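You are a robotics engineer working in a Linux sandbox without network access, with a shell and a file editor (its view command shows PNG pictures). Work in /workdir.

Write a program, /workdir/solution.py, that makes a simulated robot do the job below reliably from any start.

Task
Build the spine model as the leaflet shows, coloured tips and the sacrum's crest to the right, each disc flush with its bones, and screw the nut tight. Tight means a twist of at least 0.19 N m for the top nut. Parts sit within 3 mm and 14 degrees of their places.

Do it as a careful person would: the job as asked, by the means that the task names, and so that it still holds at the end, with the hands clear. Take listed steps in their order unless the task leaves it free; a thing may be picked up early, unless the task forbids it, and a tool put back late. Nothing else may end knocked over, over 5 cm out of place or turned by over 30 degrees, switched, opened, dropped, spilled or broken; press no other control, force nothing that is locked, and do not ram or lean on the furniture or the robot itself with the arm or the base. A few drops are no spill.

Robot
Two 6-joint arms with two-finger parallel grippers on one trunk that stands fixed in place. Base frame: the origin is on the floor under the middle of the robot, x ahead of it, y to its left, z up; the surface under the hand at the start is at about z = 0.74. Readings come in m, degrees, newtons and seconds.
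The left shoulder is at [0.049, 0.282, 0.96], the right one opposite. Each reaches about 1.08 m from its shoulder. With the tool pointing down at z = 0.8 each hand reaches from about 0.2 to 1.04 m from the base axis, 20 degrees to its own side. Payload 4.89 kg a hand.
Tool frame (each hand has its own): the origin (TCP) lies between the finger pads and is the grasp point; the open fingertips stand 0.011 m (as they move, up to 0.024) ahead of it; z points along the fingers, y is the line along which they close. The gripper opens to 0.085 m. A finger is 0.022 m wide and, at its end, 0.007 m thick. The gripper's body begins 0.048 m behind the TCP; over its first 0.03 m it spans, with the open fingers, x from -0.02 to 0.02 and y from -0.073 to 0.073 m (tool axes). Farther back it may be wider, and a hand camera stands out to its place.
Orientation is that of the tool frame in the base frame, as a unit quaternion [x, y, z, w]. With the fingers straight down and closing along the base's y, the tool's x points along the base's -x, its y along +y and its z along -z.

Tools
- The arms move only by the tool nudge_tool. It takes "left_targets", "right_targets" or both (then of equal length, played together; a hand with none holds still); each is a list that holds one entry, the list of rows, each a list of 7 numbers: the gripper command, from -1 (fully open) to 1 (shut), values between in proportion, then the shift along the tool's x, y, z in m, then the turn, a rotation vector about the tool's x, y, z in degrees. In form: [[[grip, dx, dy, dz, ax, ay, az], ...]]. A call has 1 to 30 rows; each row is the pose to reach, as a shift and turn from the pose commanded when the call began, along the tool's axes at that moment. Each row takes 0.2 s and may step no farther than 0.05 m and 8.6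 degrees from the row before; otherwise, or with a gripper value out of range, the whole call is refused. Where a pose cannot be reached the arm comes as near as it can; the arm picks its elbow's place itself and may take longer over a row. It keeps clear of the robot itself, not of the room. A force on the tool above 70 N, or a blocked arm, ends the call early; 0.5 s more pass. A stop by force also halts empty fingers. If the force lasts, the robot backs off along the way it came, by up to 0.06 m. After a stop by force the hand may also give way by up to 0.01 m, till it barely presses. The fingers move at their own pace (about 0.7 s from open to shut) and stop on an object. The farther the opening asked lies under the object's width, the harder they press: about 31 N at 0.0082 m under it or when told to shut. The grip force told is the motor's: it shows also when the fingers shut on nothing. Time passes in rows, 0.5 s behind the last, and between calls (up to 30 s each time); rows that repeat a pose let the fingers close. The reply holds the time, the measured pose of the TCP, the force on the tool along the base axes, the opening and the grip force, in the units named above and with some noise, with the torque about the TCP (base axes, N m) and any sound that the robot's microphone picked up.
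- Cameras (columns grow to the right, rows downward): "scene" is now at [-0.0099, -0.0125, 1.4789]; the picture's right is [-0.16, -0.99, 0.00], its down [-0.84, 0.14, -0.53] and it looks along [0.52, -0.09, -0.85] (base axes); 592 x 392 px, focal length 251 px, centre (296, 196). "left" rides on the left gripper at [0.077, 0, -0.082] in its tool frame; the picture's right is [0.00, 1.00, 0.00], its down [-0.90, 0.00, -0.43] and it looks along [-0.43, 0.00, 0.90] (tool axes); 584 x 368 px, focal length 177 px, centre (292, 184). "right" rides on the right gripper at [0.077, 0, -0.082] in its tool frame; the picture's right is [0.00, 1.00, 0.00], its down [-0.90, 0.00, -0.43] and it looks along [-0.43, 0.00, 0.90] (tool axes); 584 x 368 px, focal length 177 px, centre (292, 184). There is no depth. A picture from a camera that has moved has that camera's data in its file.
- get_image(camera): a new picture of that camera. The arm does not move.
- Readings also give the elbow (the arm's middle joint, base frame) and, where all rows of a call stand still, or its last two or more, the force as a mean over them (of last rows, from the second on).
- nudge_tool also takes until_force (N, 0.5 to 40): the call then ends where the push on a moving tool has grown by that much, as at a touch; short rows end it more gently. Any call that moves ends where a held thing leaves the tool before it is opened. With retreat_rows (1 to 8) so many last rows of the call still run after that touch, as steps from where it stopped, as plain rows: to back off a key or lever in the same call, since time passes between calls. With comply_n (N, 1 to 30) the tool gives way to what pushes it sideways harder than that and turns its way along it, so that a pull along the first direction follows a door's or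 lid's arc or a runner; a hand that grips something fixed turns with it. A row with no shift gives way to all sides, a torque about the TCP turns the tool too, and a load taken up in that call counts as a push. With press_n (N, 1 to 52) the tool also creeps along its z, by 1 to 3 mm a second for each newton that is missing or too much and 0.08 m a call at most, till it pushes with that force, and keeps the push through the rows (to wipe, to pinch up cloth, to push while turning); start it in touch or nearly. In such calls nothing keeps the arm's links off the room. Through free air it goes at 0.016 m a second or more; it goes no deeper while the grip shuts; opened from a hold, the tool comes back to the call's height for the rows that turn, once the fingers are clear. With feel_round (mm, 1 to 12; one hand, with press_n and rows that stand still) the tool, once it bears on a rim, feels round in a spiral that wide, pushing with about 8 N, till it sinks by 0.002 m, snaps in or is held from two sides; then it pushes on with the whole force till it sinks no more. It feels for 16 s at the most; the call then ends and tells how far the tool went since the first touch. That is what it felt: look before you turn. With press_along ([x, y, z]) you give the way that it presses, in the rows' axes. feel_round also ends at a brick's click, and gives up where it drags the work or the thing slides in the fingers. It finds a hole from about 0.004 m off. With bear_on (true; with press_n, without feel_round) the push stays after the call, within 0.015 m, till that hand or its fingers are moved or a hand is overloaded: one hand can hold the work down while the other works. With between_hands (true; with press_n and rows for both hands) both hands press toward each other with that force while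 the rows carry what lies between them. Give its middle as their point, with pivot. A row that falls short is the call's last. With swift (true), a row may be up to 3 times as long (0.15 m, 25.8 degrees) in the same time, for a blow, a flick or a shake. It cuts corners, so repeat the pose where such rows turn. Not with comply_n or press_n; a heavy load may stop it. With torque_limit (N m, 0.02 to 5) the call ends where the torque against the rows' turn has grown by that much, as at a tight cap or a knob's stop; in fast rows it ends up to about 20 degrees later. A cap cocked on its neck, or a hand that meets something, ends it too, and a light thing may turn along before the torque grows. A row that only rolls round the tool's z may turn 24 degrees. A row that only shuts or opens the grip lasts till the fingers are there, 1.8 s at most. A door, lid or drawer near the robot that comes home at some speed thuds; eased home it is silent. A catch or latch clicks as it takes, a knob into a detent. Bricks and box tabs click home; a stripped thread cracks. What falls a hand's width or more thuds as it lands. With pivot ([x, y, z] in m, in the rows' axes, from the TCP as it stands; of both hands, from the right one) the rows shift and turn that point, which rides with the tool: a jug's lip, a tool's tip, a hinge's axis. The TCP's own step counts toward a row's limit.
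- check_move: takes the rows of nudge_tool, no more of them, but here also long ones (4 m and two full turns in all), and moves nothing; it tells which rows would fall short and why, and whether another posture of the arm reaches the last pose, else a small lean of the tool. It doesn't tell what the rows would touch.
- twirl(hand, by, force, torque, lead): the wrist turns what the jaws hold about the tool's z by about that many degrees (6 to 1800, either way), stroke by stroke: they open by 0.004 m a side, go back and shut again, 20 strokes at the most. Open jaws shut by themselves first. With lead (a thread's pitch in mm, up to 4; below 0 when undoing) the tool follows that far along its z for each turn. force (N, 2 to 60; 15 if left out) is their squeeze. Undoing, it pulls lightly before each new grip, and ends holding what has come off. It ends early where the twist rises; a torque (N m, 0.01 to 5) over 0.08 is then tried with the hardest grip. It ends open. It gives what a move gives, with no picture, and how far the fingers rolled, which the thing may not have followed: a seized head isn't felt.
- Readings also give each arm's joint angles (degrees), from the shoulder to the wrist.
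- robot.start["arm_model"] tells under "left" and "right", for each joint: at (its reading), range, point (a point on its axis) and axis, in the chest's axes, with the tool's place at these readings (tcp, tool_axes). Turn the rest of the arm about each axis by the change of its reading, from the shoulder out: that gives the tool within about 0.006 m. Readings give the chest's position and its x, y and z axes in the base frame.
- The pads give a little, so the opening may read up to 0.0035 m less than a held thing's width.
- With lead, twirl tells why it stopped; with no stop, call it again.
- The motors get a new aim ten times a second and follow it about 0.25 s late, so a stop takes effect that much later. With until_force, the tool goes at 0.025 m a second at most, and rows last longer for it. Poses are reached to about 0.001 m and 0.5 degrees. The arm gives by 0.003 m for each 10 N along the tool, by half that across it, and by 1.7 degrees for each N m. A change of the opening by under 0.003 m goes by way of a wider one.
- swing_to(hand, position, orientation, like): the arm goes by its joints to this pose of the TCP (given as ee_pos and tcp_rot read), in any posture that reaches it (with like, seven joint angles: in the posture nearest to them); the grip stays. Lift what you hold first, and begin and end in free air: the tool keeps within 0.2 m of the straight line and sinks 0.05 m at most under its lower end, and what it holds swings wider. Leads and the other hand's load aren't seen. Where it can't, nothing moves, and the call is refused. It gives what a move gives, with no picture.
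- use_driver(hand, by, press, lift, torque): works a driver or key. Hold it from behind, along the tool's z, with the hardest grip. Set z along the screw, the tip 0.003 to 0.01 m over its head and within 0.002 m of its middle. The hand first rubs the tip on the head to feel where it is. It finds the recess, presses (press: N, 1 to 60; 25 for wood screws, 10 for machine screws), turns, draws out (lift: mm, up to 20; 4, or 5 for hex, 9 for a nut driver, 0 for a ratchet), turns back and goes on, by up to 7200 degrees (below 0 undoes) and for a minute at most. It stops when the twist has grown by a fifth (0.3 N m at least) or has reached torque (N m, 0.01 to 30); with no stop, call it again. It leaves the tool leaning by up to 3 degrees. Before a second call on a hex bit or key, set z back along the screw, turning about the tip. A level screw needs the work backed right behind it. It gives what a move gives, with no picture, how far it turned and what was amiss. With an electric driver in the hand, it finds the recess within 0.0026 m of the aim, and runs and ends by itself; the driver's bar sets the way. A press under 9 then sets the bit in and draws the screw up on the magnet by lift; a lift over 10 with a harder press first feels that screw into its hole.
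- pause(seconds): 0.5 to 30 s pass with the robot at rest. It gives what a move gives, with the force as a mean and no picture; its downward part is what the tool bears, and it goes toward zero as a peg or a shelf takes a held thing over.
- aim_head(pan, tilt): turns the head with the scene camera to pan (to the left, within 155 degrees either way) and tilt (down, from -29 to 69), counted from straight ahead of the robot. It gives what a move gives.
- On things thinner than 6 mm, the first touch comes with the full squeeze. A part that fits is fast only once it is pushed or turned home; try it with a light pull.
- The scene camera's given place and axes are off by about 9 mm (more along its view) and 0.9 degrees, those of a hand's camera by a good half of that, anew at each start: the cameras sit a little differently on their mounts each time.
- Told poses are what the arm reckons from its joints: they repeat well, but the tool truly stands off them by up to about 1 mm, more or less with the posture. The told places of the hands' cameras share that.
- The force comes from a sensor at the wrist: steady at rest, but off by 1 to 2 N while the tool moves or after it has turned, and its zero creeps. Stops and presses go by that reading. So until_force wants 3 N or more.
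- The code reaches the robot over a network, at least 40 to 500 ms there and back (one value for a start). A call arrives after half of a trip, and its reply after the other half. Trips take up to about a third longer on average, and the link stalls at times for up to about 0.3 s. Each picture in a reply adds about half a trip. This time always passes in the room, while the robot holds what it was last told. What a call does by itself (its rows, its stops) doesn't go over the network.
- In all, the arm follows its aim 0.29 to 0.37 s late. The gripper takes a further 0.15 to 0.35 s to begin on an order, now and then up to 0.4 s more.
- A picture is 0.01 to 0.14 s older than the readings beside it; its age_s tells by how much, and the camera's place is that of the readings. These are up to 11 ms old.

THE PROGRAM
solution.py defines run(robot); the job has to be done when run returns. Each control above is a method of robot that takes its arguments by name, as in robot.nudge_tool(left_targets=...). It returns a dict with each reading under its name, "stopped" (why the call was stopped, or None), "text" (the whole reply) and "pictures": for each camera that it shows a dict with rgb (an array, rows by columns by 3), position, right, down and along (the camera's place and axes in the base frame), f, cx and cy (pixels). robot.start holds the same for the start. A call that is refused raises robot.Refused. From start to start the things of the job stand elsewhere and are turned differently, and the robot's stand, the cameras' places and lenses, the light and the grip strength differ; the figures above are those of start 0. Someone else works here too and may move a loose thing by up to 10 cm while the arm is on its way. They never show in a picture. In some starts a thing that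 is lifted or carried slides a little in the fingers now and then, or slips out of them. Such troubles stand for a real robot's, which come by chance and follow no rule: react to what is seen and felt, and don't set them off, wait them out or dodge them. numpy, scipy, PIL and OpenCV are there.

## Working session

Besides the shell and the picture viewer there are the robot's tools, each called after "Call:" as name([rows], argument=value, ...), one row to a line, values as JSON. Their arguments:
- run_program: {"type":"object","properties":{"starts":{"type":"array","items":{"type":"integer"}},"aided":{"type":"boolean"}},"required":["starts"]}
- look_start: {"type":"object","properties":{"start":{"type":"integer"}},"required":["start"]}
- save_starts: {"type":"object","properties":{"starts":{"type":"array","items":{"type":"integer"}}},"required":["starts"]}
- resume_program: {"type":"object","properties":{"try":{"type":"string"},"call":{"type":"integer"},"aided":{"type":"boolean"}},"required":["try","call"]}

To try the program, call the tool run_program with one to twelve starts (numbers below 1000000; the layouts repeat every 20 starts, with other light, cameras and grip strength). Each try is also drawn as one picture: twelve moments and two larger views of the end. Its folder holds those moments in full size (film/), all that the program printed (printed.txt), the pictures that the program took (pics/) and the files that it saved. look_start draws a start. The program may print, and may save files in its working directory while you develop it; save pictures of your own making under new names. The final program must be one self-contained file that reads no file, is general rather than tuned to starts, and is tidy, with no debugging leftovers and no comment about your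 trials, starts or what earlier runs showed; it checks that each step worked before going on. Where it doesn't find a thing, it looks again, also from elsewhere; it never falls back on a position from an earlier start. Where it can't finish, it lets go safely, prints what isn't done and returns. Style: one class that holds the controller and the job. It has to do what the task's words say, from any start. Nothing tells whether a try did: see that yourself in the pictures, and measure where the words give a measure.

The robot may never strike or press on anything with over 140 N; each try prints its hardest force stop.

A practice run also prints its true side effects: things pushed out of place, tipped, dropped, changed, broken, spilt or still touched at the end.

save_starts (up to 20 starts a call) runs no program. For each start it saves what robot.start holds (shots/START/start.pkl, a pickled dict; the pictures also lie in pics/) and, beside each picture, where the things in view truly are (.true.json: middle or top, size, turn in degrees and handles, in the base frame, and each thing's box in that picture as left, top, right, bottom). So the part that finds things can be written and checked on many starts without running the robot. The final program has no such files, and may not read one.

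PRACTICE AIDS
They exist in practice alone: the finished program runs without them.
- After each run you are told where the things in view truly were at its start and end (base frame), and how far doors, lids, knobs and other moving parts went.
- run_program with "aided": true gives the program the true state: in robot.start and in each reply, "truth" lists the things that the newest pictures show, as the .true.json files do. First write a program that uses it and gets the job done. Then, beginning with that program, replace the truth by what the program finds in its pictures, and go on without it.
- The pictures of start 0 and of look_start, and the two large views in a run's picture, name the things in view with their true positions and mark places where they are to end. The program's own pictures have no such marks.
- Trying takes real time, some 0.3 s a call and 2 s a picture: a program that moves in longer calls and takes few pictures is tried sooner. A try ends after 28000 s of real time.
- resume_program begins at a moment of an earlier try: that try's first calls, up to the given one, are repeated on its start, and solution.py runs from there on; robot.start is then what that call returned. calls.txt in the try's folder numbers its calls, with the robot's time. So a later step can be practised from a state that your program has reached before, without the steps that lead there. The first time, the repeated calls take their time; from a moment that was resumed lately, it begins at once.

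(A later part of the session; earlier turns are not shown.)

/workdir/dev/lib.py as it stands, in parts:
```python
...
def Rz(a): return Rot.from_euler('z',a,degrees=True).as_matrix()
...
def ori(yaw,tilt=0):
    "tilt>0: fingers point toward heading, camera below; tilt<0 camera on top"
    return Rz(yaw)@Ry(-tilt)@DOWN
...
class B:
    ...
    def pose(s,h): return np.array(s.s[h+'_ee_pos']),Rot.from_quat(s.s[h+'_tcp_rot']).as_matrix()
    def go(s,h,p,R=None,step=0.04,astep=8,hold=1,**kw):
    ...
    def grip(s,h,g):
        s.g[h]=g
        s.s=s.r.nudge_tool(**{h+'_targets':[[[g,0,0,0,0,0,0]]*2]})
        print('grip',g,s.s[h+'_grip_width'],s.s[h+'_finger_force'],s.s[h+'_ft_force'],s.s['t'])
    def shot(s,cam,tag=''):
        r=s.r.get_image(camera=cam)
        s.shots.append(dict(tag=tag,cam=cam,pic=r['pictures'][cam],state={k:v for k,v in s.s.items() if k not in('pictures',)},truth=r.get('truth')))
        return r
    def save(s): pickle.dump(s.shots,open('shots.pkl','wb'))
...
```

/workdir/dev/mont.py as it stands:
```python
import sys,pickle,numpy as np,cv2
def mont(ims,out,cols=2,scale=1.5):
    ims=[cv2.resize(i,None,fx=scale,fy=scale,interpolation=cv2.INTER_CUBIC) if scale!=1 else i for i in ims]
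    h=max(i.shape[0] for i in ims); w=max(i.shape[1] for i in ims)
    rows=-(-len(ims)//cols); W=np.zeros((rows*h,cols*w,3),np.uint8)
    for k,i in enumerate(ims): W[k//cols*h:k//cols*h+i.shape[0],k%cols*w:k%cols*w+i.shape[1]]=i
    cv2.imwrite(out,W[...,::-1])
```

View /workdir/pics/m2.png

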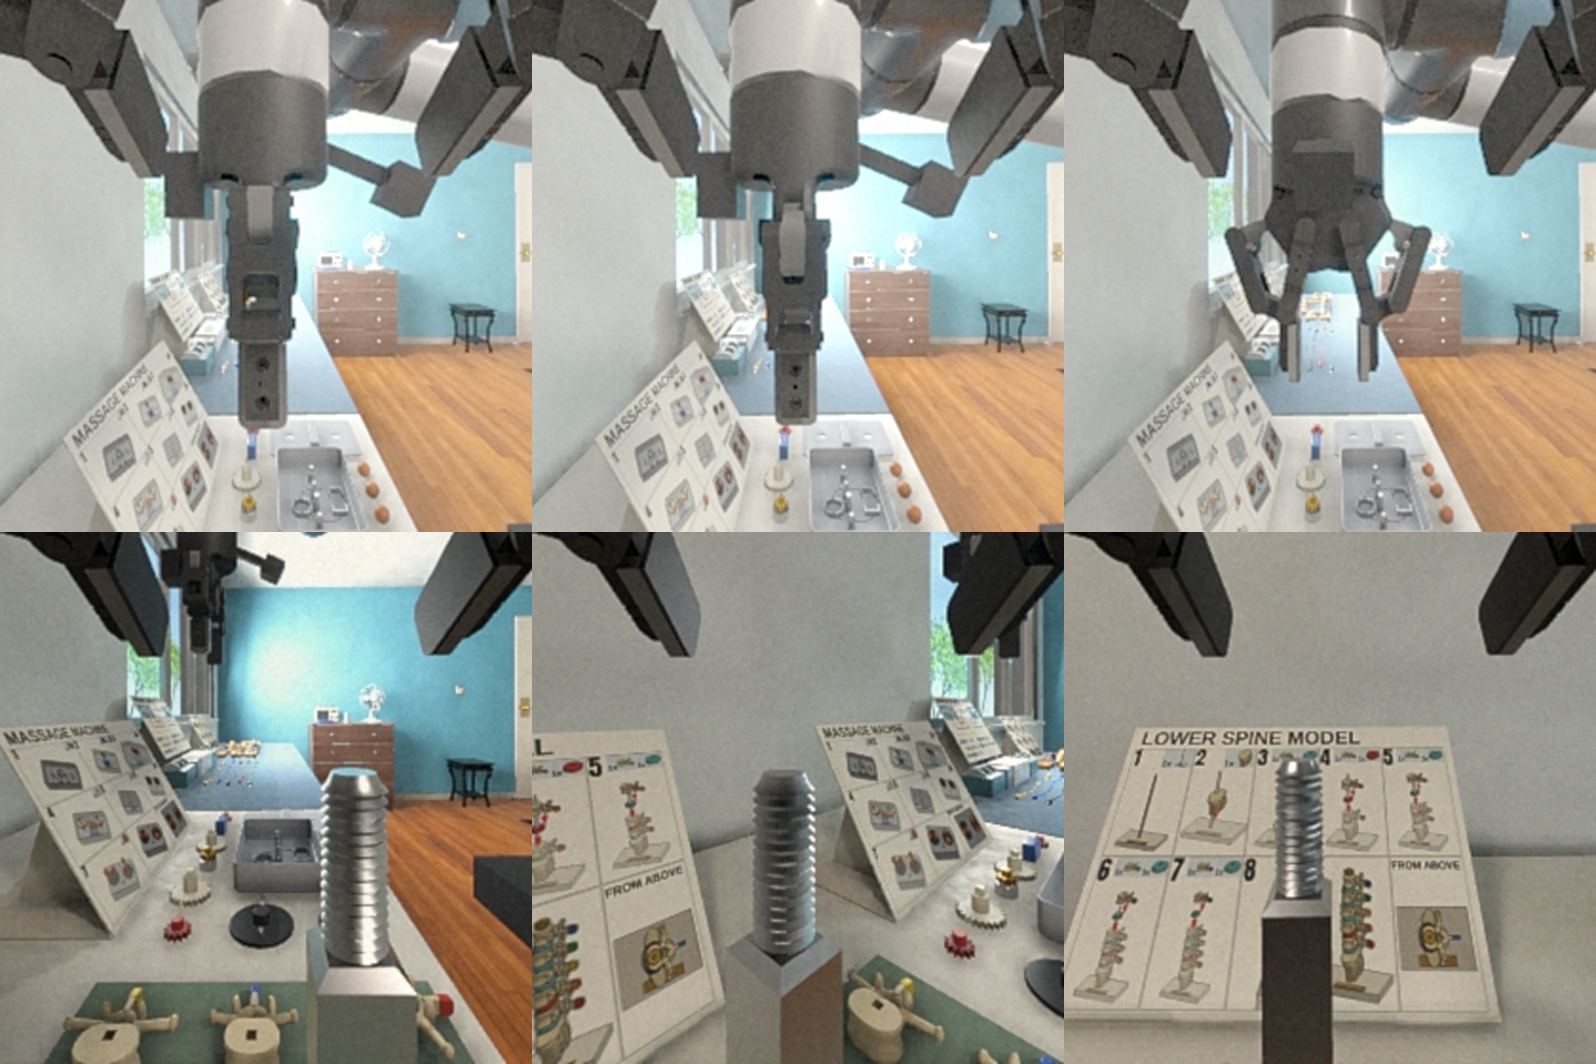

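View /workdir/pics/m3.png

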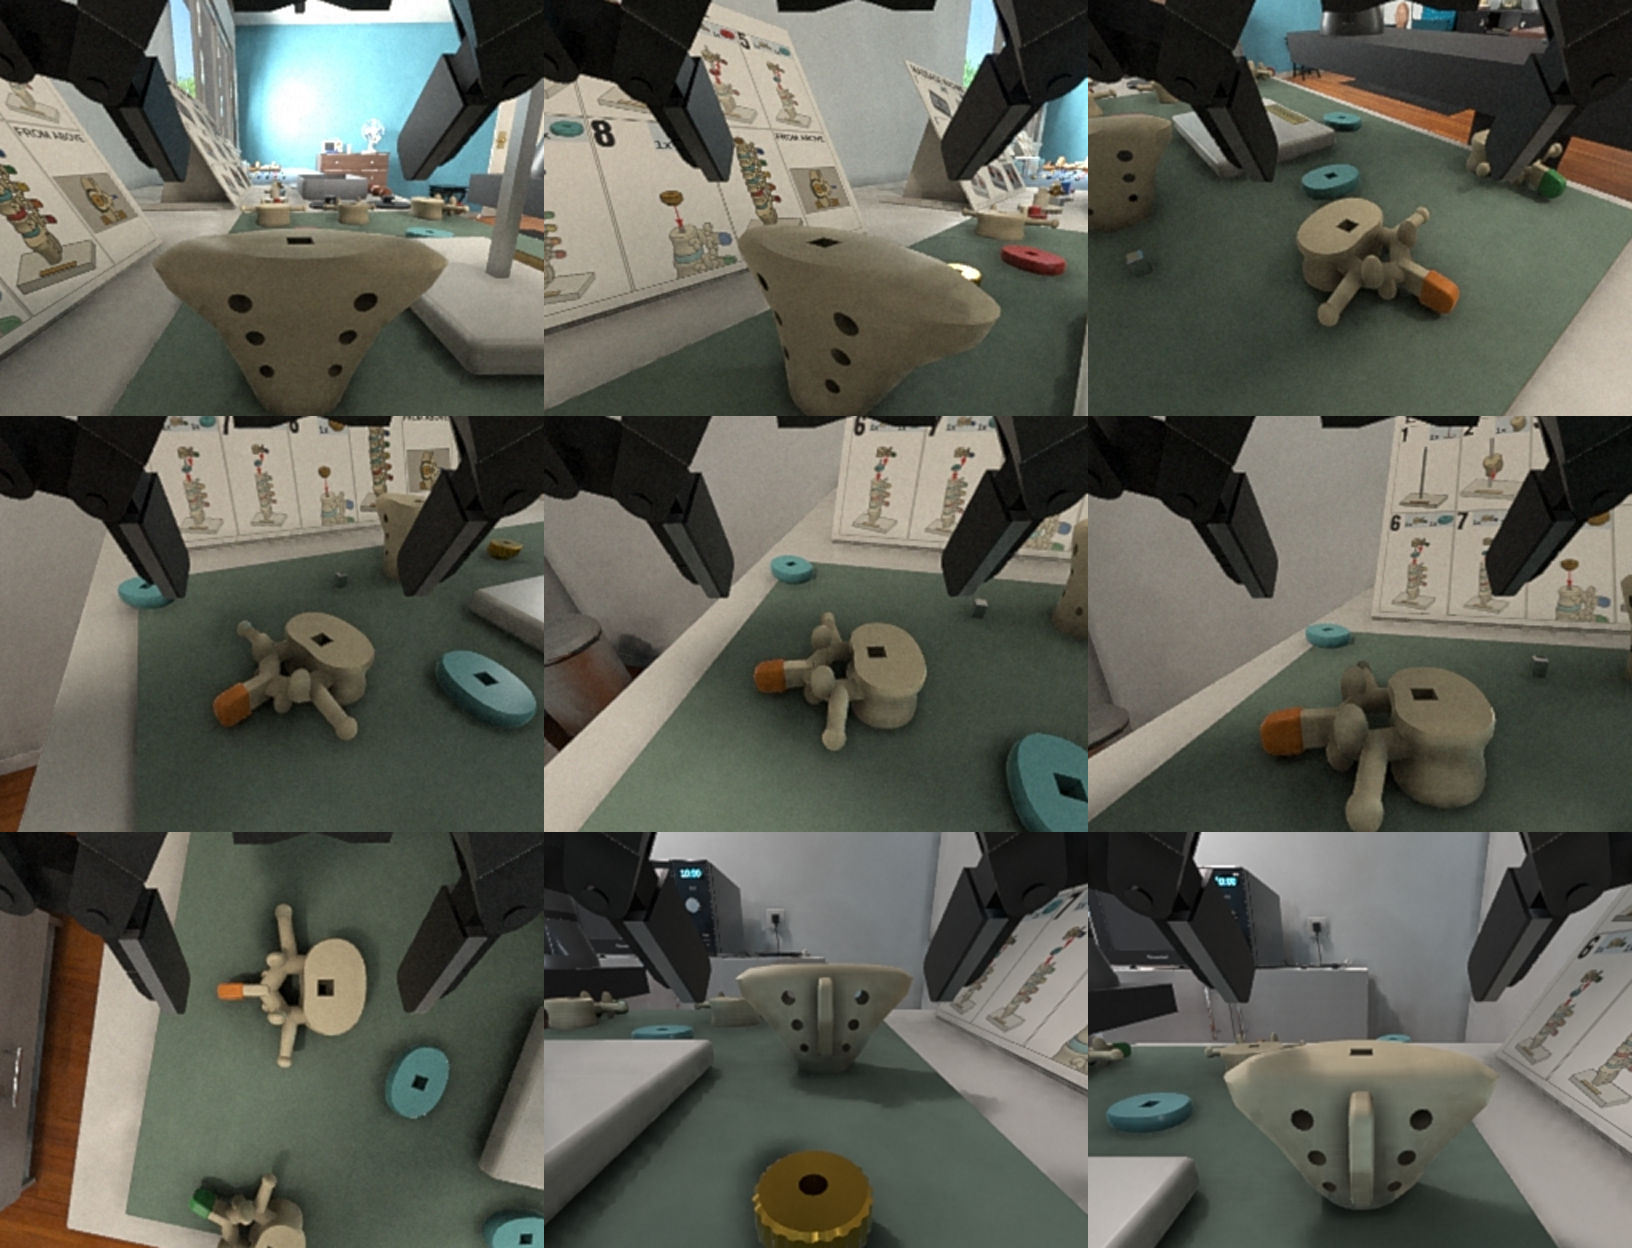

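```bash
cd /workdir; cat > dev/layouts.py <<'E'
import json,pickle,numpy as np,cv2
def truth(s):
    T={}
    for c in ['scene','left','right']:
        for t in json.load(open(f'/workdir/shots/{s}/pics/000_{c}.true.json'))['things']:
            T[(t['name'],tuple(t['centre']))]=t
    return list(T.values())
if __name__=='__main__':
    W=np.full((5*300,4*450,3),255,np.uint8)
    for s in range(20):
        T=truth(s); rod=None
        for t in T:
            if t['name']=='rod stand': rod=np.array(t['centre'][:2])
        if rod is None:
            k=[t['centre'] for t in T if t['name']=='kneading disc' and round(t['centre'][0]*1000)%50==38]
            g=[t['centre'] for t in T if t['name']=='idler gear']
            rod=np.array(k[0][:2])+[-0.023,0.4] if k else np.array(g[0][:2])+[-0.13,0.385]
        odd=[(t['name'],t['tilt'],t['foot_top_z']) for t in T if any(w in t['name'] for w in ['spinal','vert','nut','sacr']) and (t['tilt']>0 or abs(t['foot_top_z'][0]-0.749)>0.0015)]
        sac=[(np.round(np.array(t['centre'][:2])-rod,3).tolist(),t['yaw']) for t in T if 'sacr' in t['name']]
        print(s,rod.round(3),sac,odd)
        o=np.array([s%4*450+225,s//4*300+180])
        def px(p): return o+np.array([-(p[1]-rod[1]),-(p[0]-rod[0])])*600
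        def box(c,sz,yaw,col):
            a=np.radians(yaw);R=np.array([[np.cos(a),-np.sin(a)],[np.sin(a),np.cos(a)]])
            P=[px(np.array(c[:2])+R@np.array([i*sz[0]/2,j*sz[1]/2])) for i,j in [(1,1),(1,-1),(-1,-1),(-1,1)]]
            cv2.polylines(W,[np.int32(P)],True,col,1,cv2.LINE_AA)
            cv2.line(W,np.int32(px(c)),np.int32(px(np.array(c[:2])+R@[sz[0]/2,0])),col,1,cv2.LINE_AA)
        box(rod+[0.02,0],[0.6,0.34],-90,(0,120,0)); box(rod,[0.15,0.11],-90,(0,0,0))
        cv2.putText(W,str(s),o+[-220,-140],0,0.6,(0,0,0))
        for t in T:
            col={'red':(0,0,255),'ora':(0,128,255),'yel':(0,200,200),'gre':(0,200,0),'blu':(255,0,0),'mod':(120,0,120),'top':(0,80,120)}.get(t['name'][:3],(160,160,0) if t['name']=='spinal disc' else None)
            if col: box(t['centre'],t['size'],t['yaw'],col)
    cv2.imwrite('pics/m1.png',W)
E
python3 dev/layouts.py
```

```text
0 [ 0.465 -0.075] [([0.122, 0.071], -90.0)] []
1 [ 0.615 -0.075] [([0.14, 0.185], 135.0)] [('spinal disc', 15, [0.738, 0.762])]
2 [0.515 0.025] [([0.136, 0.035], -44.0)] []
3 [ 0.465 -0.025] [([0.139, 0.107], -136.0)] [('spinal disc', 19, [0.738, 0.765])]
4 [0.515 0.025] [([0.17, 0.048], -166.0)] [('spinal disc', 29, [0.74, 0.765])]
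5 [ 0.465 -0.075] [([0.147, 0.123], -88.0)] [('spinal disc', 20, [0.738, 0.766])]
6 [ 0.615 -0.025] [([0.152, 0.022], -122.0)] []
7 [ 0.515 -0.025] [([0.12, 0.132], -90.0)] [('spinal disc', 16, [0.739, 0.761])]
8 [0.465 0.025] [([0.12, 0.132], -90.0)] [('orange-tipped vertebra', 9, [0.74, 0.783])]
9 [ 0.465 -0.125] [([0.147, 0.139], 100.0)] [('green-tipped vertebra', 19, [0.735, 0.799]), ('spinal disc', 17, [0.739, 0.761])]
10 [ 0.415 -0.125] [([0.132, 0.088], 66.0)] [('spinal disc', 26, [0.737, 0.77])]
11 [0.465 0.025] [([0.138, 0.108], 39.0)] [('green-tipped vertebra', 20, [0.732, 0.8])]
12 [ 0.515 -0.125] [([0.147, 0.113], -146.0)] [('orange-tipped vertebra', 9, [0.74, 0.783])]
13 [ 0.465 -0.075] [([0.123, 0.11], 82.0)] []
14 [ 0.565 -0.025] [([0.12, 0.132], -90.0)] [('spinal disc', 33, [0.739, 0.768]), ('spinal disc', 26, [0.737, 0.769])]
15 [0.565 0.025] [([0.161, 0.069], -151.0)] []
16 [ 0.565 -0.025] [([0.103, 0.127], -13.0)] []
17 [0.515 0.025] [([0.147, 0.1], 144.0)] [('orange-tipped vertebra', 9, [0.74, 0.783])]
18 [ 0.565 -0.075] [([0.145, 0.071], 107.0)] [('yellow-tipped vertebra', 1, [0.748, 0.781])]
19 [0.515 0.025] [([0.135, 0.047], 133.0)] []
```

View /workdir/pics/m1.png

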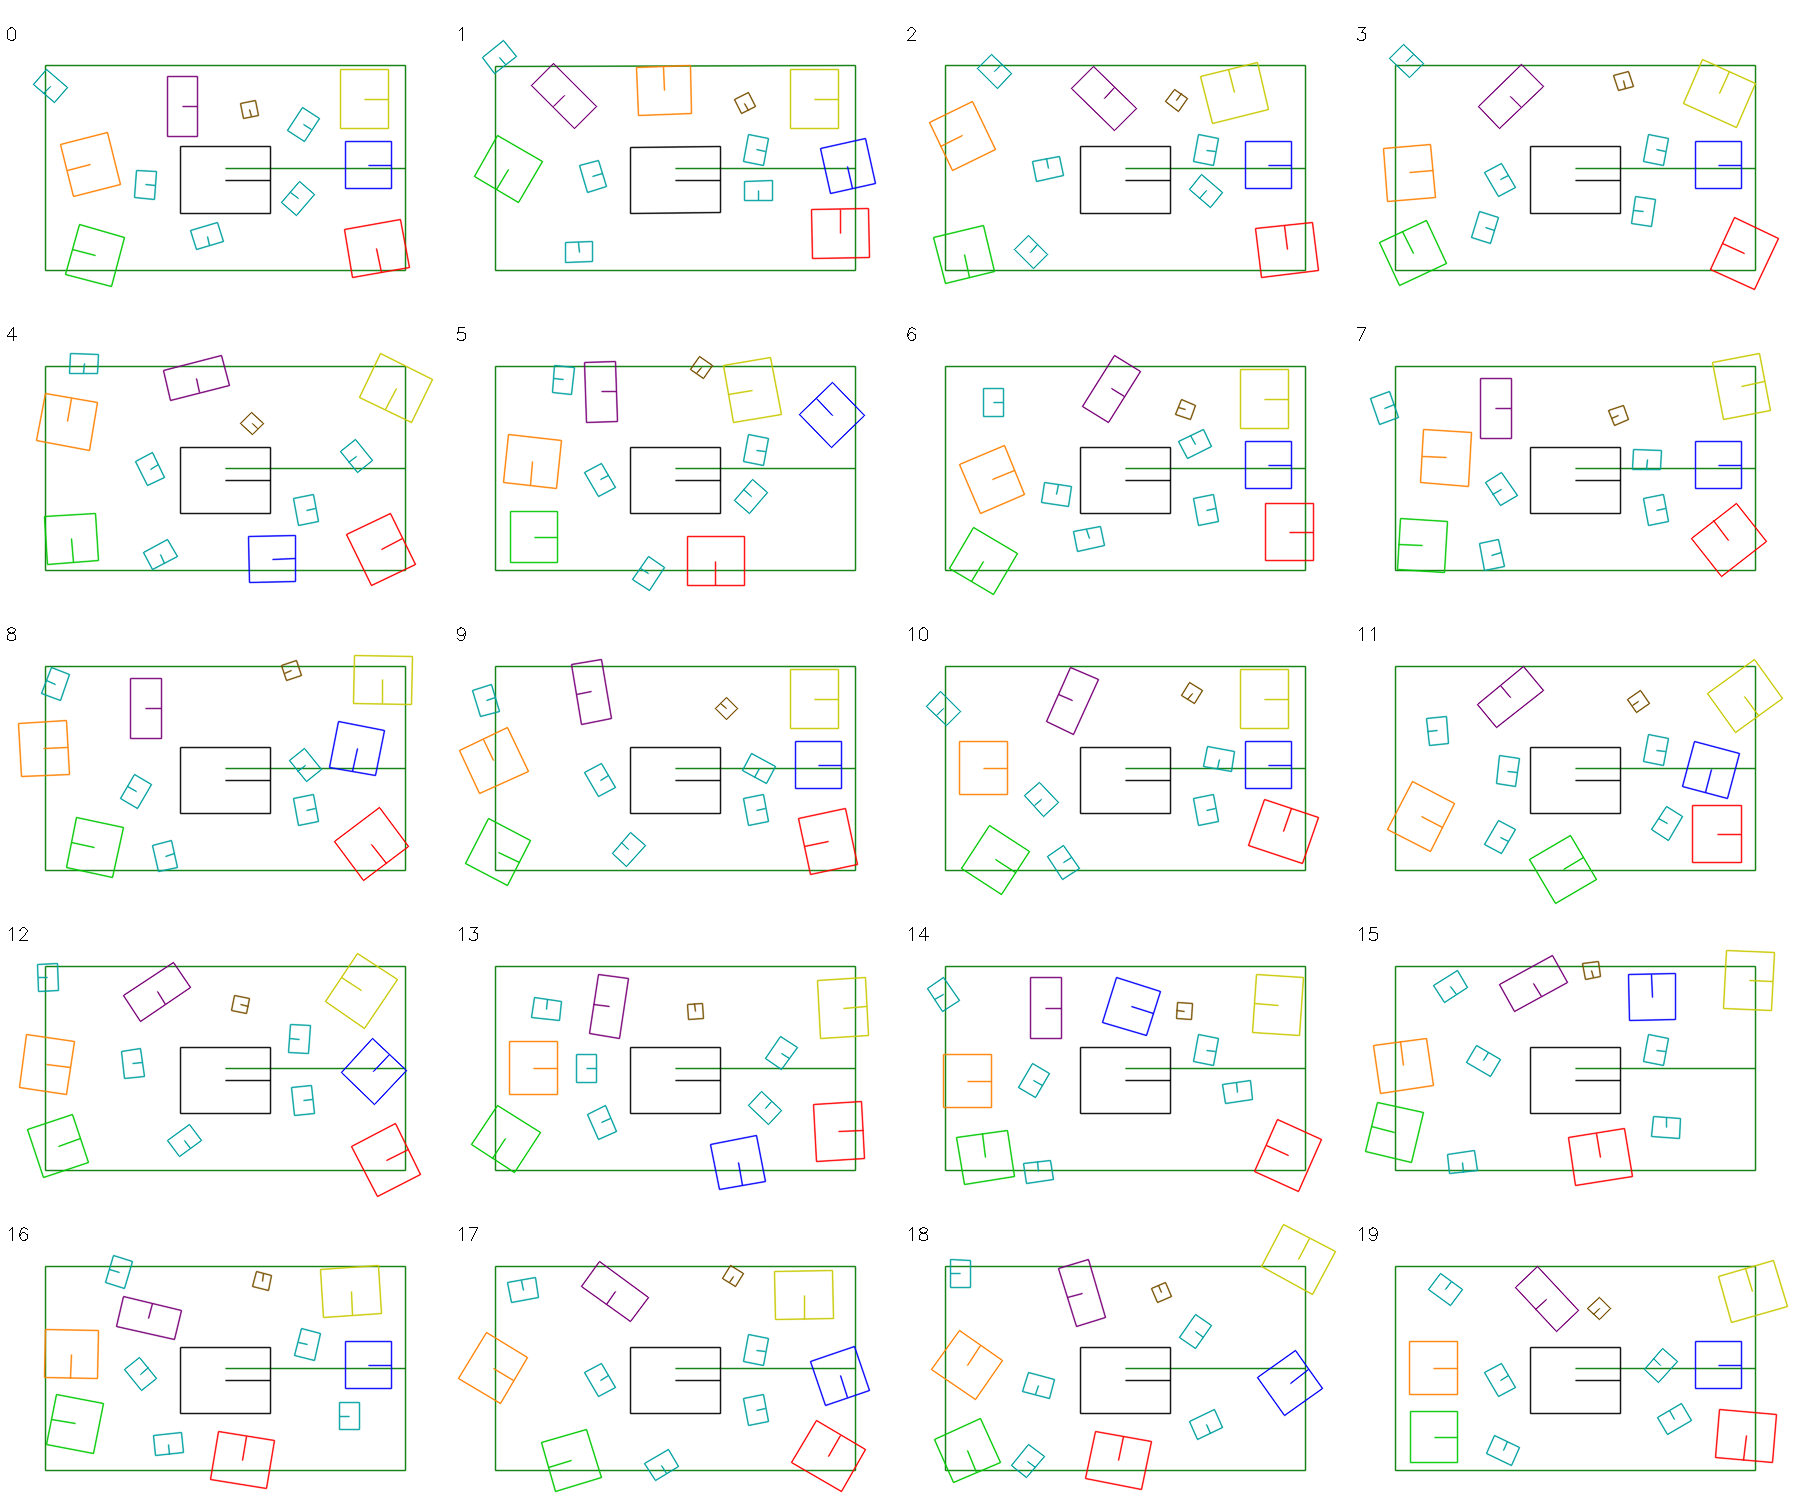

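```bash
cd /workdir; cat > dev/geo.py <<'E'
import sys,pickle,numpy as np,cv2
sys.path.insert(0,'/workdir/dev')
from mont import mont
from scipy.spatial.transform import Rotation as Rot
from scipy.optimize import least_squares
from lib import Rz
np.set_printoptions(suppress=True,linewidth=160,precision=4)
S=pickle.load(open('runs/003_start0/shots.pkl','rb'))+pickle.load(open('runs/004_start0/shots.pkl','rb'))
S=[s for s in S if s['cam']!='scene']
def proj(s,P,c):
    p=s['pic']; R=np.array([p['right'],p['down'],p['along']])
    Q=(np.atleast_2d(P)-p['position'])@R.T
    Q=Q@Rot.from_rotvec(c[:3]).as_matrix().T+c[3:6]
    x=Q[:,:2]/Q[:,2:]
    if len(c)>6: x=x*(1+c[6]+c[7]*(x**2).sum(1,keepdims=True))
    return x*p['f']+[p['cx']-.5,p['cy']-.5],Q[:,2]
if __name__=='__main__':
    H={'d1':[0.371,-0.045,0.759],'d2':[0.558,-0.206,0.759],'d3':[0.434,-0.197,0.759],'d4':[0.457,0.058,0.759],'d5':[0.621,0.216,0.759],'nut':[0.583,-0.116,0.764],'sac':[0.587,-0.001,0.809]}
    for n,c,y in [('red',[0.351,-0.328],-170),('ora',[0.491,0.149],104),('yel',[0.6,-0.308],-90),('gre',[0.339,0.141],75),('blu',[0.49,-0.314],-90)]:
        H[n]=np.array([*c,0.775])-Rz(y)@[0.016,0,0]
    names=list(H); X=np.array([H[n] for n in names],float)
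    cal={'left':np.zeros(8),'right':np.zeros(8)}
    for it in range(3):
        obs=[]
        for k,s in enumerate(S):
            g=s['pic']['rgb'].astype(np.float32).max(2)
            uv,z=proj(s,X,cal[s['cam']])
            for i in range(len(X)):
                d=s['pic']['position']-X[i]
                if not(0.04<z[i]<0.4 and 25<uv[i,0]<560 and 25<uv[i,1]<230) or d[2]/np.linalg.norm(d)<0.35: continue
                sz=177*0.009/z[i]; K=int(sz*2.2)|1
                bg=cv2.morphologyEx(cv2.GaussianBlur(g,(0,0),0.7),cv2.MORPH_CLOSE,np.ones((K,K)))
                dk=1-g/np.maximum(bg,1)
                n,L,st,ce=cv2.connectedComponentsWithStats(np.uint8((dk>0.42)&(bg>70)))
                best=None
                for j in range(1,n):
                    if 0.2*sz*sz<st[j,4]<2.2*sz*sz:
                        e=np.linalg.norm(ce[j]-uv[i])
                        if e<(177*(0.009 if it==0 else 0.003)/z[i]+1.5) and (best is None or e<best[0]): best=(e,j)
                if best:
                    m=cv2.dilate(np.uint8(L==best[1]),np.ones((3,3)))*np.clip((dk-0.1)/0.45,0,1)
                    yy,xx=np.nonzero(m); w=m[yy,xx]
                    obs.append((k,i,np.array([xx@w,yy@w])/w.sum()))
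        def res(x):
            c={'left':x[:8],'right':x[8:16]}; Y=x[16:].reshape(-1,3)
            return np.concatenate([proj(S[k],Y[i],c[S[k]['cam']])[0][0]-u for k,i,u in obs]+[(Y-X).ravel()*1, x[[6,7,14,15]]*(1000 if it<2 else 1)])
        r=least_squares(res,np.r_[cal['left'],cal['right'],X.ravel()],loss='soft_l1',f_scale=0.3,x_scale=0.001)
        cal={'left':r.x[:8],'right':r.x[8:16]}; X=r.x[16:].reshape(-1,3)
        print(len(obs),np.median(abs(r.fun[:2*len(obs)])),cal)
    for i,n in enumerate(names): print(n,X[i],sum(o[1]==i for o in obs))
    pickle.dump((cal,dict(zip(names,X))),open('dev/cal0.pkl','wb'))
E
python3 dev/geo.py
```

```text
49 0.08985028207932722 {'left': array([ 0.0017, -0.0059, -0.0071, -0.0064, -0.0025, -0.0032, -0.    ,  0.    ]), 'right': array([-0.0015, -0.0062, -0.003 ,  0.0015,  0.0003, -0.0054, -0.    , -0.0001])}
63 0.08672008467512171 {'left': array([ 0.0027, -0.0043, -0.0061, -0.0071, -0.0025, -0.0028, -0.    ,  0.    ]), 'right': array([-0.0014, -0.0059, -0.0035,  0.0014,  0.0003, -0.0054,  0.    , -0.0001])}
63 0.08195503432776263 {'left': array([ 0.003 , -0.0042, -0.0061, -0.0071, -0.0024, -0.003 , -0.0014,  0.    ]), 'right': array([-0.0008, -0.0053, -0.0032,  0.0013,  0.0005, -0.0055,  0.0007, -0.0014])}
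d1 [ 0.3712 -0.0452  0.7589] 5
d2 [ 0.5583 -0.2063  0.7585] 5
d3 [ 0.4341 -0.1971  0.7584] 5
d4 [0.4572 0.0579 0.7589] 11
d5 [0.6212 0.2158 0.7586] 5
nut [ 0.583  -0.1162  0.7638] 5
sac [0.5872 0.0041 0.8089] 4
red [ 0.3729 -0.3243  0.7747] 4
ora [0.4962 0.1309 0.7748] 10
yel [ 0.6001 -0.2902  0.7748] 4
gre [0.3303 0.1285 0.7621] 0
blu [ 0.4902 -0.2903  0.7748] 5
```

```bash
cd /workdir; cat > dev/rect.py <<'E'
from geo import *
cal,H=pickle.load(open('dev/cal0.pkl','rb'))
def rect(s,o,ax,ay,xr,yr,k=5,gain=1.3):
    xs=np.arange(xr[0],xr[1],1/k); ys=np.arange(yr[1],yr[0],-1/k)
    P=o+xs[None,:,None]*1e-3*np.array(ax)+ys[:,None,None]*1e-3*np.array(ay)
    uv=proj(s,P.reshape(-1,3),cal[s['cam']])[0].reshape(len(ys),len(xs),2).astype(np.float32)
    im=cv2.remap(s['pic']['rgb'],uv[...,0],uv[...,1],cv2.INTER_CUBIC); im=np.clip(im*gain,0,255).astype(np.uint8)
    for x in range(-(-xr[0]//10)*10,xr[1],10):
        cv2.putText(im,str(x),(int((x-xr[0])*k)-8,10),0,0.35,(255,255,255))
        for y in range(-(-yr[0]//10)*10,yr[1],10):
            cv2.circle(im,(int((x-xr[0])*k),int((yr[1]-y)*k)),1,(255,0,255),-1)
            cv2.putText(im,str(y),(0,int((yr[1]-y)*k)+4),0,0.35,(255,255,255))
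    return im
def best(o,d,n=1):
    L=[]
    for i,s in enumerate(S):
        v=s['pic']['position']-o; r=np.linalg.norm(v); uv,z=proj(s,o,cal[s['cam']])
        if z[0]>0.02 and 30<uv[0,0]<550 and 20<uv[0,1]<235: L.append((np.degrees(np.arccos(v@d/r))+r*150,i,round(np.degrees(np.arccos(v@d/r))),round(r,3)))
    L.sort(); print(L[:2]); return S[L[n-1][1]]
if __name__=='__main__':
    ims=[]
    for n,y in [('ora',104),('blu',-90),('sac',-90)]:
        R=Rz(y); o=H[n]
        ims.append(rect(best(o,[0,0,1]),o,R[:,0],R[:,1],(-35,70),(-52,52)))
    R=Rz(104); o=H['ora']-[0,0,0.026]
    ims.append(rect(best(o,R[:,1]),o,R[:,0],R[:,2],(-35,70),(-40,64)))
    R=Rz(-90); o=H['sac']-[0,0,0.06]
    ims.append(rect(best(o+[0,0,.04],R[:,0]),o,R[:,1],R[:,2],(-52,53),(-30,74)))
    o=H['nut']-[0,0,0.015]
    ims.append(rect(best(o,R[:,0]),o,R[:,1],R[:,2],(-26,26),(-20,32),10))
    mont(ims,'pics/m2.png',3,1)
E
python3 dev/rect.py
```

```text
[(np.float64(32.72179962903635), 31, 9, np.float64(0.159)), (np.float64(44.58212569149835), 7, 22, np.float64(0.148))]
[(np.float64(49.2749494860432), 40, 28, np.float64(0.143)), (np.float64(51.875373641063476), 39, 30, np.float64(0.146))]
[(np.float64(43.952628334717105), 13, 24, np.float64(0.134)), (np.float64(73.38414312741598), 10, 20, np.float64(0.355))]
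[(np.float64(57.05616394608269), 30, 39, np.float64(0.12)), (np.float64(70.49930058866858), 28, 47, np.float64(0.155))]
[(np.float64(34.631254745938335), 35, 8, np.float64(0.177)), (np.float64(44.646951608450536), 36, 27, np.float64(0.119))]
[(np.float64(62.18507153837148), 35, 49, np.float64(0.085)), (np.float64(72.28901515287981), 34, 53, np.float64(0.128))]
```

View /workdir/pics/m2.png

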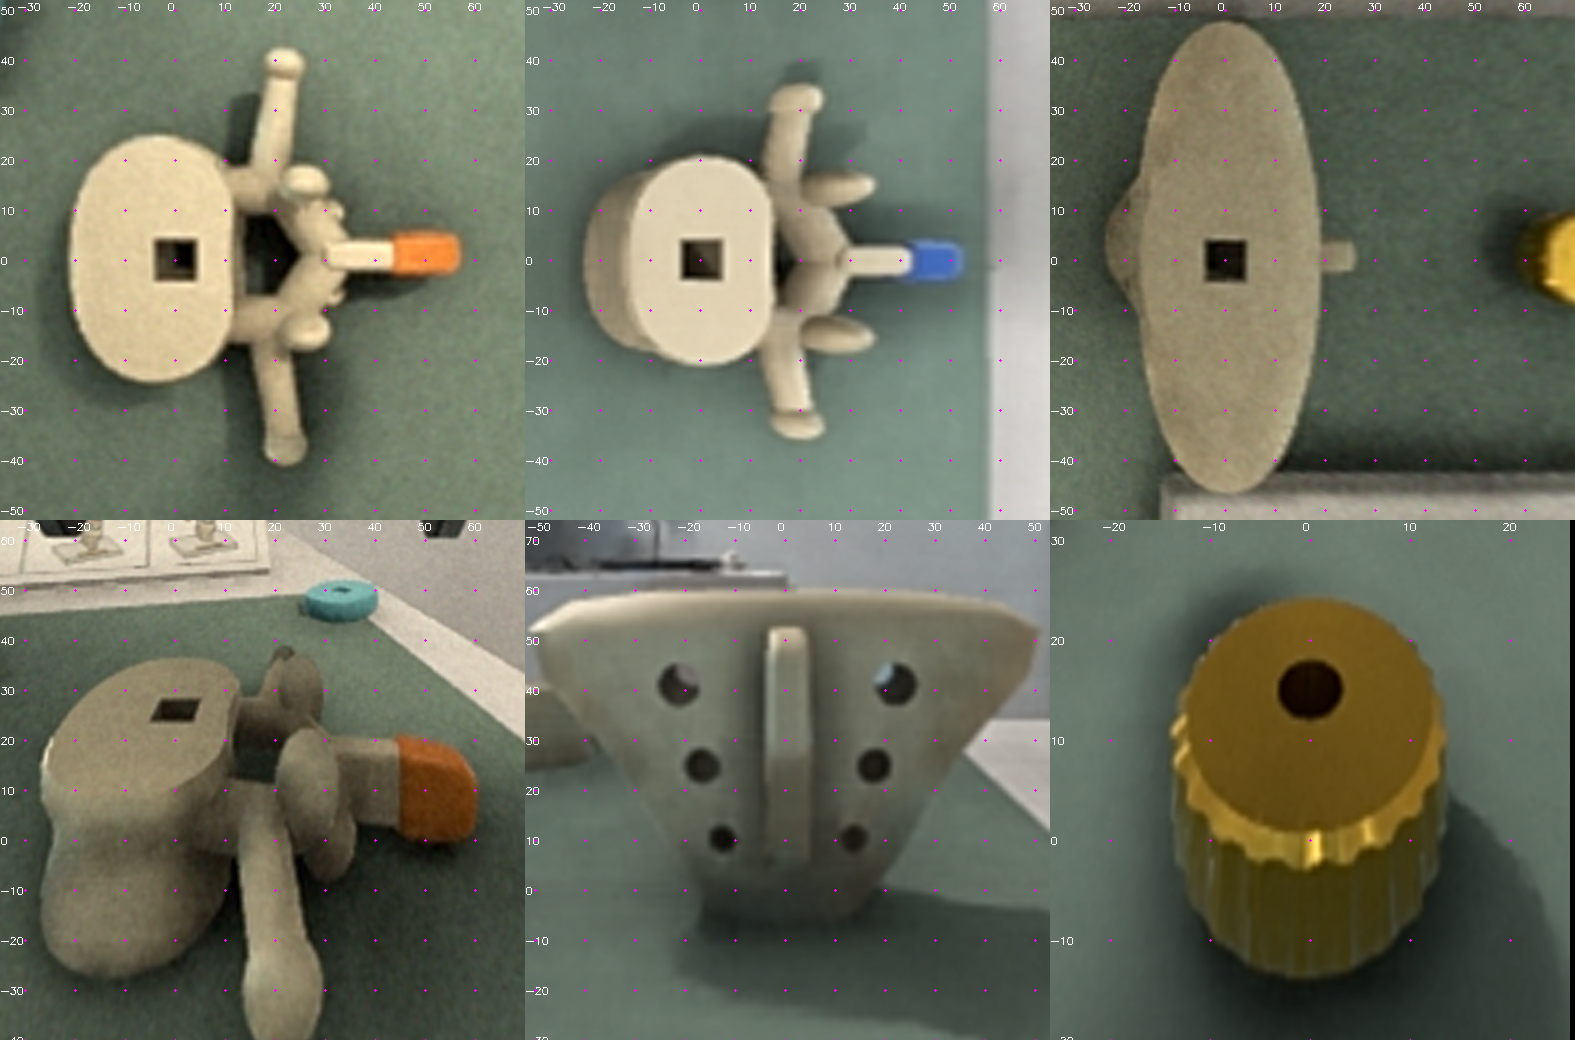

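```bash
cd /workdir; cat > dev/rect2.py <<'E'
from rect import *
ims=[]
for k,ax in ((15,0),(17,1)):
    s=S[k]; o=np.array(s['state']['right_ee_pos']); R=Rot.from_quat(s['state']['right_tcp_rot']).as_matrix(); print(s['tag'],s['state']['right_grip_width'])
    ims.append(rect(s,o+(R[:,0]*0.08 if ax else 0),R[:,ax],-R[:,2],(-80,110),(-35,155),3,2.5))
ims.append(rect(S[18],np.array([0.465,-0.075,1.0]),[1,0,0],[0,0,1],(-19,19),(-12,26),15,1.5))
ims.append(rect(S[20],np.array([0.465,-0.075,1.0]),[0,1,0],[0,0,1],(-19,19),(-12,26),15,1.5))
ims.append(rect(S[12],np.array([0.465,-0.075,0.765]),[0,-1,0],[1,0,0],(-95,95),(-95,95),3,1.2))
ims.append(rect(S[23],np.array([0.465,0,0.749]),[1,0,0],[0,0,1],(5,62),(-17,40),10,1.5))
mont(ims,'pics/m2.png',3,1)
E
python3 dev/rect2.py
```

```text
gripper 0.0379
gripper 0.0379
```

View /workdir/pics/m2.png

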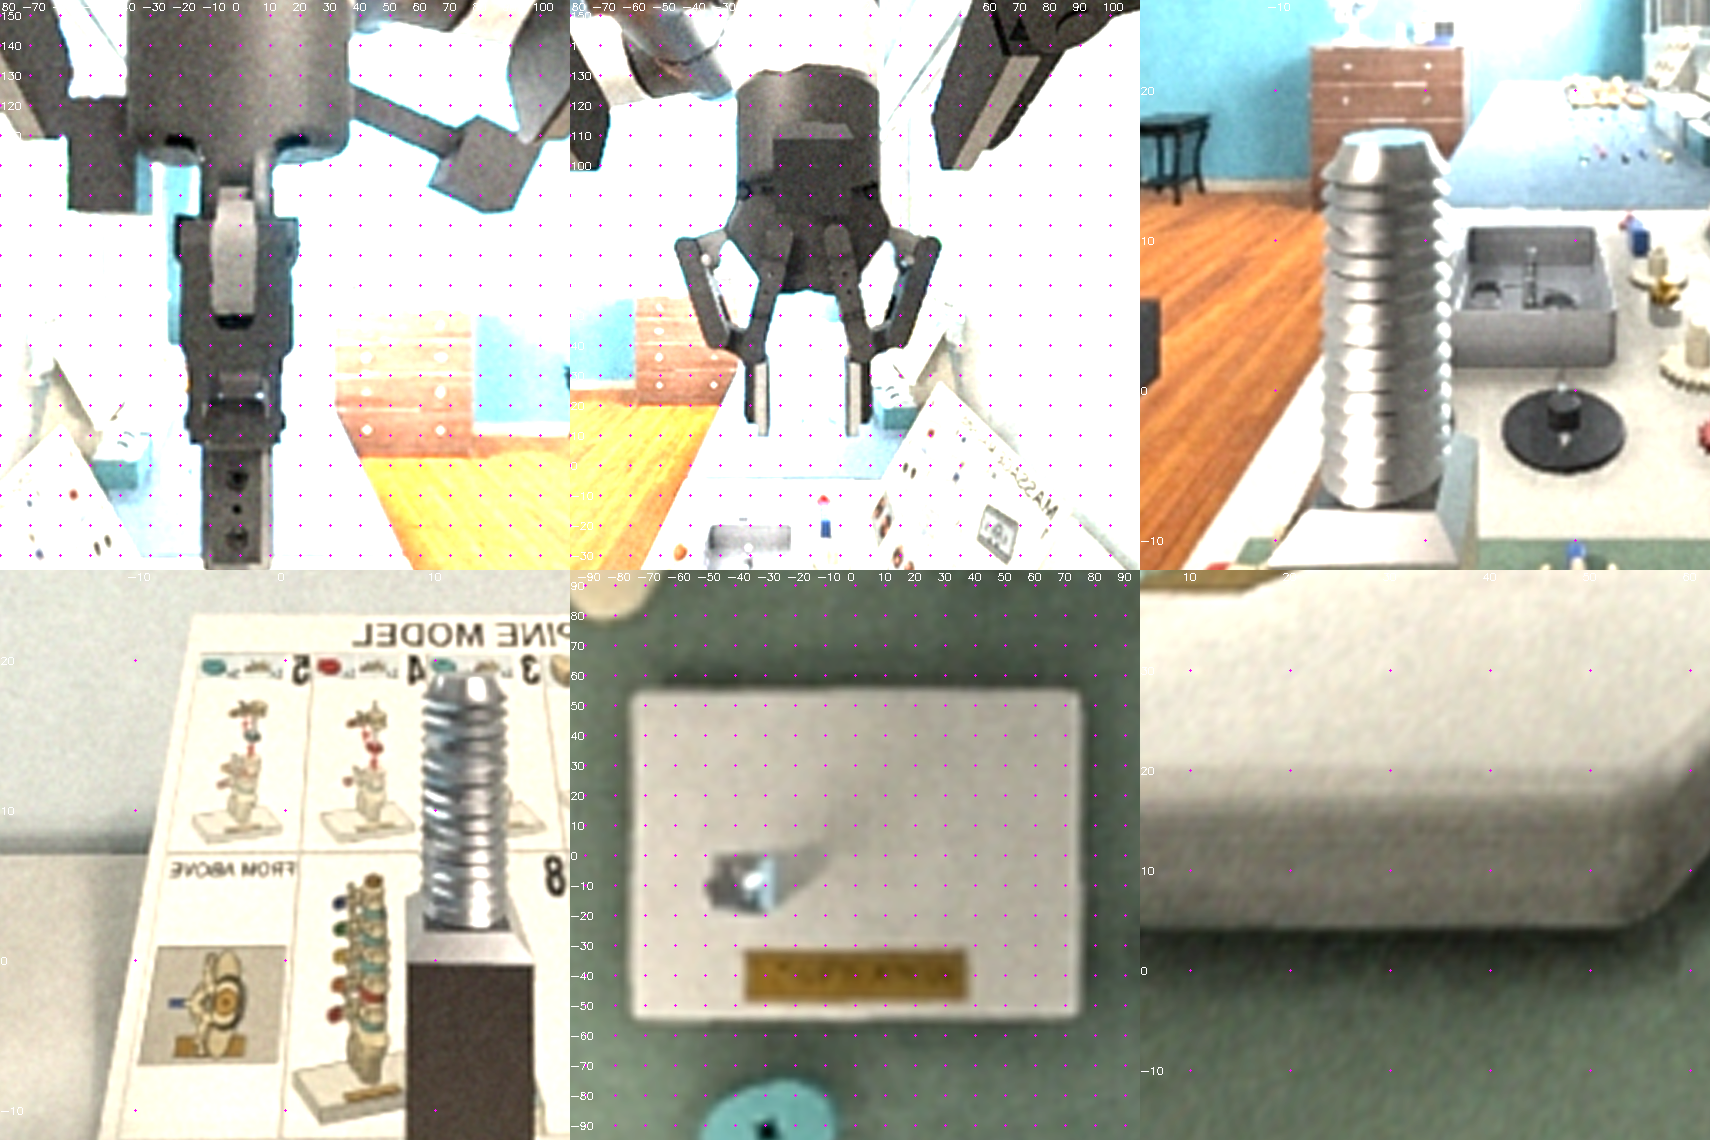

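```bash
cd /workdir; cat > dev/e3.py <<'E'
def tip(w): return np.sqrt(0.05715**2-(w/2-0.0049)**2)-0.0327
def G(w): return 1-2*w/0.085
def top(head,tilt): return ori(head+180,-tilt)
def run(robot):
    b=B(robot)
    rod=np.array([0.465,-0.063])
    def turn(h,p,R):
        b.s=robot.swing_to(hand=h,position=list(map(float,p)),orientation=list(map(float,Rot.from_matrix(R).as_quat())))
        print('swing',b.s['t'],b.s[h+'_joint angles'])
    def extra():
        print('   ',[l for l in b.s['text'].split('\n') if not l.startswith(('left_','right_','chest','head','t:'))], [k for k in b.s if not k.startswith(('left','right'))])
    def job(h,hole,head,head2,tilt,w,zg,deep,seat,off=0,side=0,err=(0,0)):
        print('=====',h,hole)
        R=top(head,tilt); R2=top(head2,tilt)
        g=np.array([side,0,tip(w)-deep])
        P=np.array([*hole,0.749+zg])+Rz(head)@[off,0,0]-R@g
        b.g[h]=G(w+0.02)
        turn(h,[P[0],P[1],1.12],R)
        b.go(h,P+[0,0,0.05],R); b.shot(h,'pre')
        b.go(h,P,R,step=0.01,until_force=5); b.shot(h,'at')
        b.grip(h,1); b.shot(h,'shut')
        b.go(h,[P[0],P[1],1.12],R); extra()
        Q=np.array([*(rod+err),zg])+Rz(head2)@[off,0,0]-R2@g
        turn(h,[Q[0],Q[1],1.12],R2); extra()
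        b.go(h,Q+[0,0,1.024]-Rz(head2)@[0.04,0,0],R2); b.shot(h,'beside')
        b.go(h,Q+[0,0,1.024],R2); b.go(h,Q+[0,0,1.023],R2); b.shot(h,'above')
        b.go(h,Q+[0,0,1.007],R2,step=0.003,until_force=8,hold=2); b.shot(h,'thread')
        b.go(h,Q+[0,0,0.98],R2,step=0.003,until_force=12,hold=2);b.shot(h,'square')
        b.go(h,Q+[0,0,seat],R2,step=0.02,until_force=15,hold=2); b.shot('scene','down')
        b.grip(h,G(w+0.016)); extra(); b.shot(h,'open')
        p,_=b.pose(h); p=p-R2[:,2]*0.05
        b.go(h,p,R2); r=b.shot(h,'away')
        print([(t['name'],t['centre'],t['yaw'],t['tilt'],t['foot_top_z']) for t in r['truth'] if np.hypot(*(t['centre'][:2]-rod))<0.05])
        b.go(h,[p[0],p[1],1.12],R2)
    job('left',[0.5872,0.0041],180,180,48,0.036,0.046,0.012,0.764)
    job('left',[0.4572,0.0579],-4,0,48,0.033,0.0052,0.003,0.826,side=-0.008)
    turn('left',[0.5,0.45,1.15],ori(0,0))
    job('right',[0.3729,-0.3243],10,90,48,0.05,0.021,0.008,0.834)
    job('right',[0.5583,-0.2063],-33,0,25,0.033,0.0055,0.003,0.892,side=-0.004,err=(0.0015,0.001))
    turn('right',[0.5,-0.45,1.15],ori(0,0))
    job('left',[0.4962,0.1309],104,-90,25,0.049,0.016,0.010,0.880,off=-0.004)
    b.save()
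E
cat dev/lib.py dev/e3.py > solution.py
```

```text
(no output)
```

Call:
run_program(starts=[0], aided=true)

```text
start 0: the program crashed; ended at 0 s after 1 calls; force stops 0; side effects: none; picture: runs/005_start0/film.png
truly, at the start (base frame, m): model sacrum middle [0.587, -0.004, 0.779], turned -90.0 degrees; spinal disc middle [0.371, -0.045, 0.754], turned -163.0 degrees; red-tipped vertebra middle [0.351, -0.328, 0.764], turned -170.0 degrees; spinal disc middle [0.558, -0.206, 0.754], turned -123.0 degrees; orange-tipped vertebra middle [0.491, 0.149, 0.764], turned 104.0 degrees; spinal disc middle [0.434, -0.197, 0.754], turned 50.0 degrees; yellow-tipped vertebra middle [0.6, -0.308, 0.764], turned -90.0 degrees; spinal disc middle [0.457, 0.058, 0.754], turned -94.0 degrees; green-tipped vertebra middle [0.339, 0.141, 0.764], turned 75.0 degrees; spinal disc middle [0.621, 0.216, 0.754], turned 139.0 degrees; blue-tipped vertebra middle [0.49, -0.314, 0.764], turned -90.0 degrees; top nut middle [0.583, -0.116, 0.756], turned -169.0 degrees; idler gear middle [0.595, -0.46, 0.75], turned -90.0 degrees; drive gear middle [0.6, -0.55, 0.761], turned -90.0 degrees; machine leaflet middle [0.769, -0.66, 0.873], turned -90.0 degrees; kneading disc middle [0.488, -0.475, 0.751], turned -90.0 degrees
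truly, at the end (base frame, m): model sacrum middle [0.587, -0.004, 0.779], turned -90.0 degrees; spinal disc middle [0.371, -0.045, 0.754], turned -163.0 degrees; red-tipped vertebra middle [0.351, -0.328, 0.764], turned -170.0 degrees; spinal disc middle [0.558, -0.206, 0.754], turned -123.0 degrees; orange-tipped vertebra middle [0.491, 0.149, 0.764], turned 104.0 degrees; spinal disc middle [0.434, -0.197, 0.754], turned 50.0 degrees; yellow-tipped vertebra middle [0.6, -0.308, 0.764], turned -90.0 degrees; spinal disc middle [0.457, 0.058, 0.754], turned -94.0 degrees; green-tipped vertebra middle [0.339, 0.141, 0.764], turned 75.0 degrees; spinal disc middle [0.621, 0.216, 0.754], turned 139.0 degrees; blue-tipped vertebra middle [0.49, -0.314, 0.764], turned -90.0 degrees; top nut middle [0.583, -0.116, 0.756], turned -169.0 degrees; idler gear middle [0.595, -0.46, 0.75], turned -90.0 degrees; drive gear middle [0.6, -0.55, 0.761], turned -90.0 degrees; machine leaflet middle [0.769, -0.66, 0.873], turned -90.0 degrees; kneading disc middle [0.488, -0.475, 0.751], turned -90.0 degrees
===== left [0.5872, 0.0041]
Traceback (most recent call last):
  File "solution.py", line 75, in run
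    job('left',[0.5872,0.0041],180,180,48,0.036,0.046,0.012,0.764)
    ~~~^^^^^^^^^^^^^^^^^^^^^^^^^^^^^^^^^^^^^^^^^^^^^^^^^^^^^^^^^^^
  File "solution.py", line 58, in job
    turn(h,[P[0],P[1],1.12],R)
    ~~~~^^^^^^^^^^^^^^^^^^^^^^
  File "solution.py", line 48, in turn
    b.s=robot.swing_to(hand=h,position=list(map(float,p)),orientation=list(map(float,Rot.from_matrix(R).as_quat())))
        ~~~~~~~~~~~~~~^^^^^^^^^^^^^^^^^^^^^^^^^^^^^^^^^^^^^^^^^^^^^^^^^^^^^^^^^^^^^^^^^^^^^^^^^^^^^^^^^^^^^^^^^^^^^^
Refused: it found no way there; nothing moved
```

```bash
cd /workdir; sed -e 's/ w \(0\.[0-9]*\) .*/ w \1/' runs/005_start0/printed.txt | cut -c1-420
```

```text
===== left [0.5872, 0.0041]
Traceback (most recent call last):
  File "solution.py", line 75, in run
    job('left',[0.5872,0.0041],180,180,48,0.036,0.046,0.012,0.764)
    ~~~^^^^^^^^^^^^^^^^^^^^^^^^^^^^^^^^^^^^^^^^^^^^^^^^^^^^^^^^^^^
  File "solution.py", line 58, in job
    turn(h,[P[0],P[1],1.12],R)
    ~~~~^^^^^^^^^^^^^^^^^^^^^^
  File "solution.py", line 48, in turn
    b.s=robot.swing_to(hand=h,position=list(map(float,p)),orientation=list(map(float,Rot.from_matrix(R).as_quat())))
        ~~~~~~~~~~~~~~^^^^^^^^^^^^^^^^^^^^^^^^^^^^^^^^^^^^^^^^^^^^^^^^^^^^^^^^^^^^^^^^^^^^^^^^^^^^^^^^^^^^^^^^^^^^^^
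Refused: it found no way there; nothing moved
```

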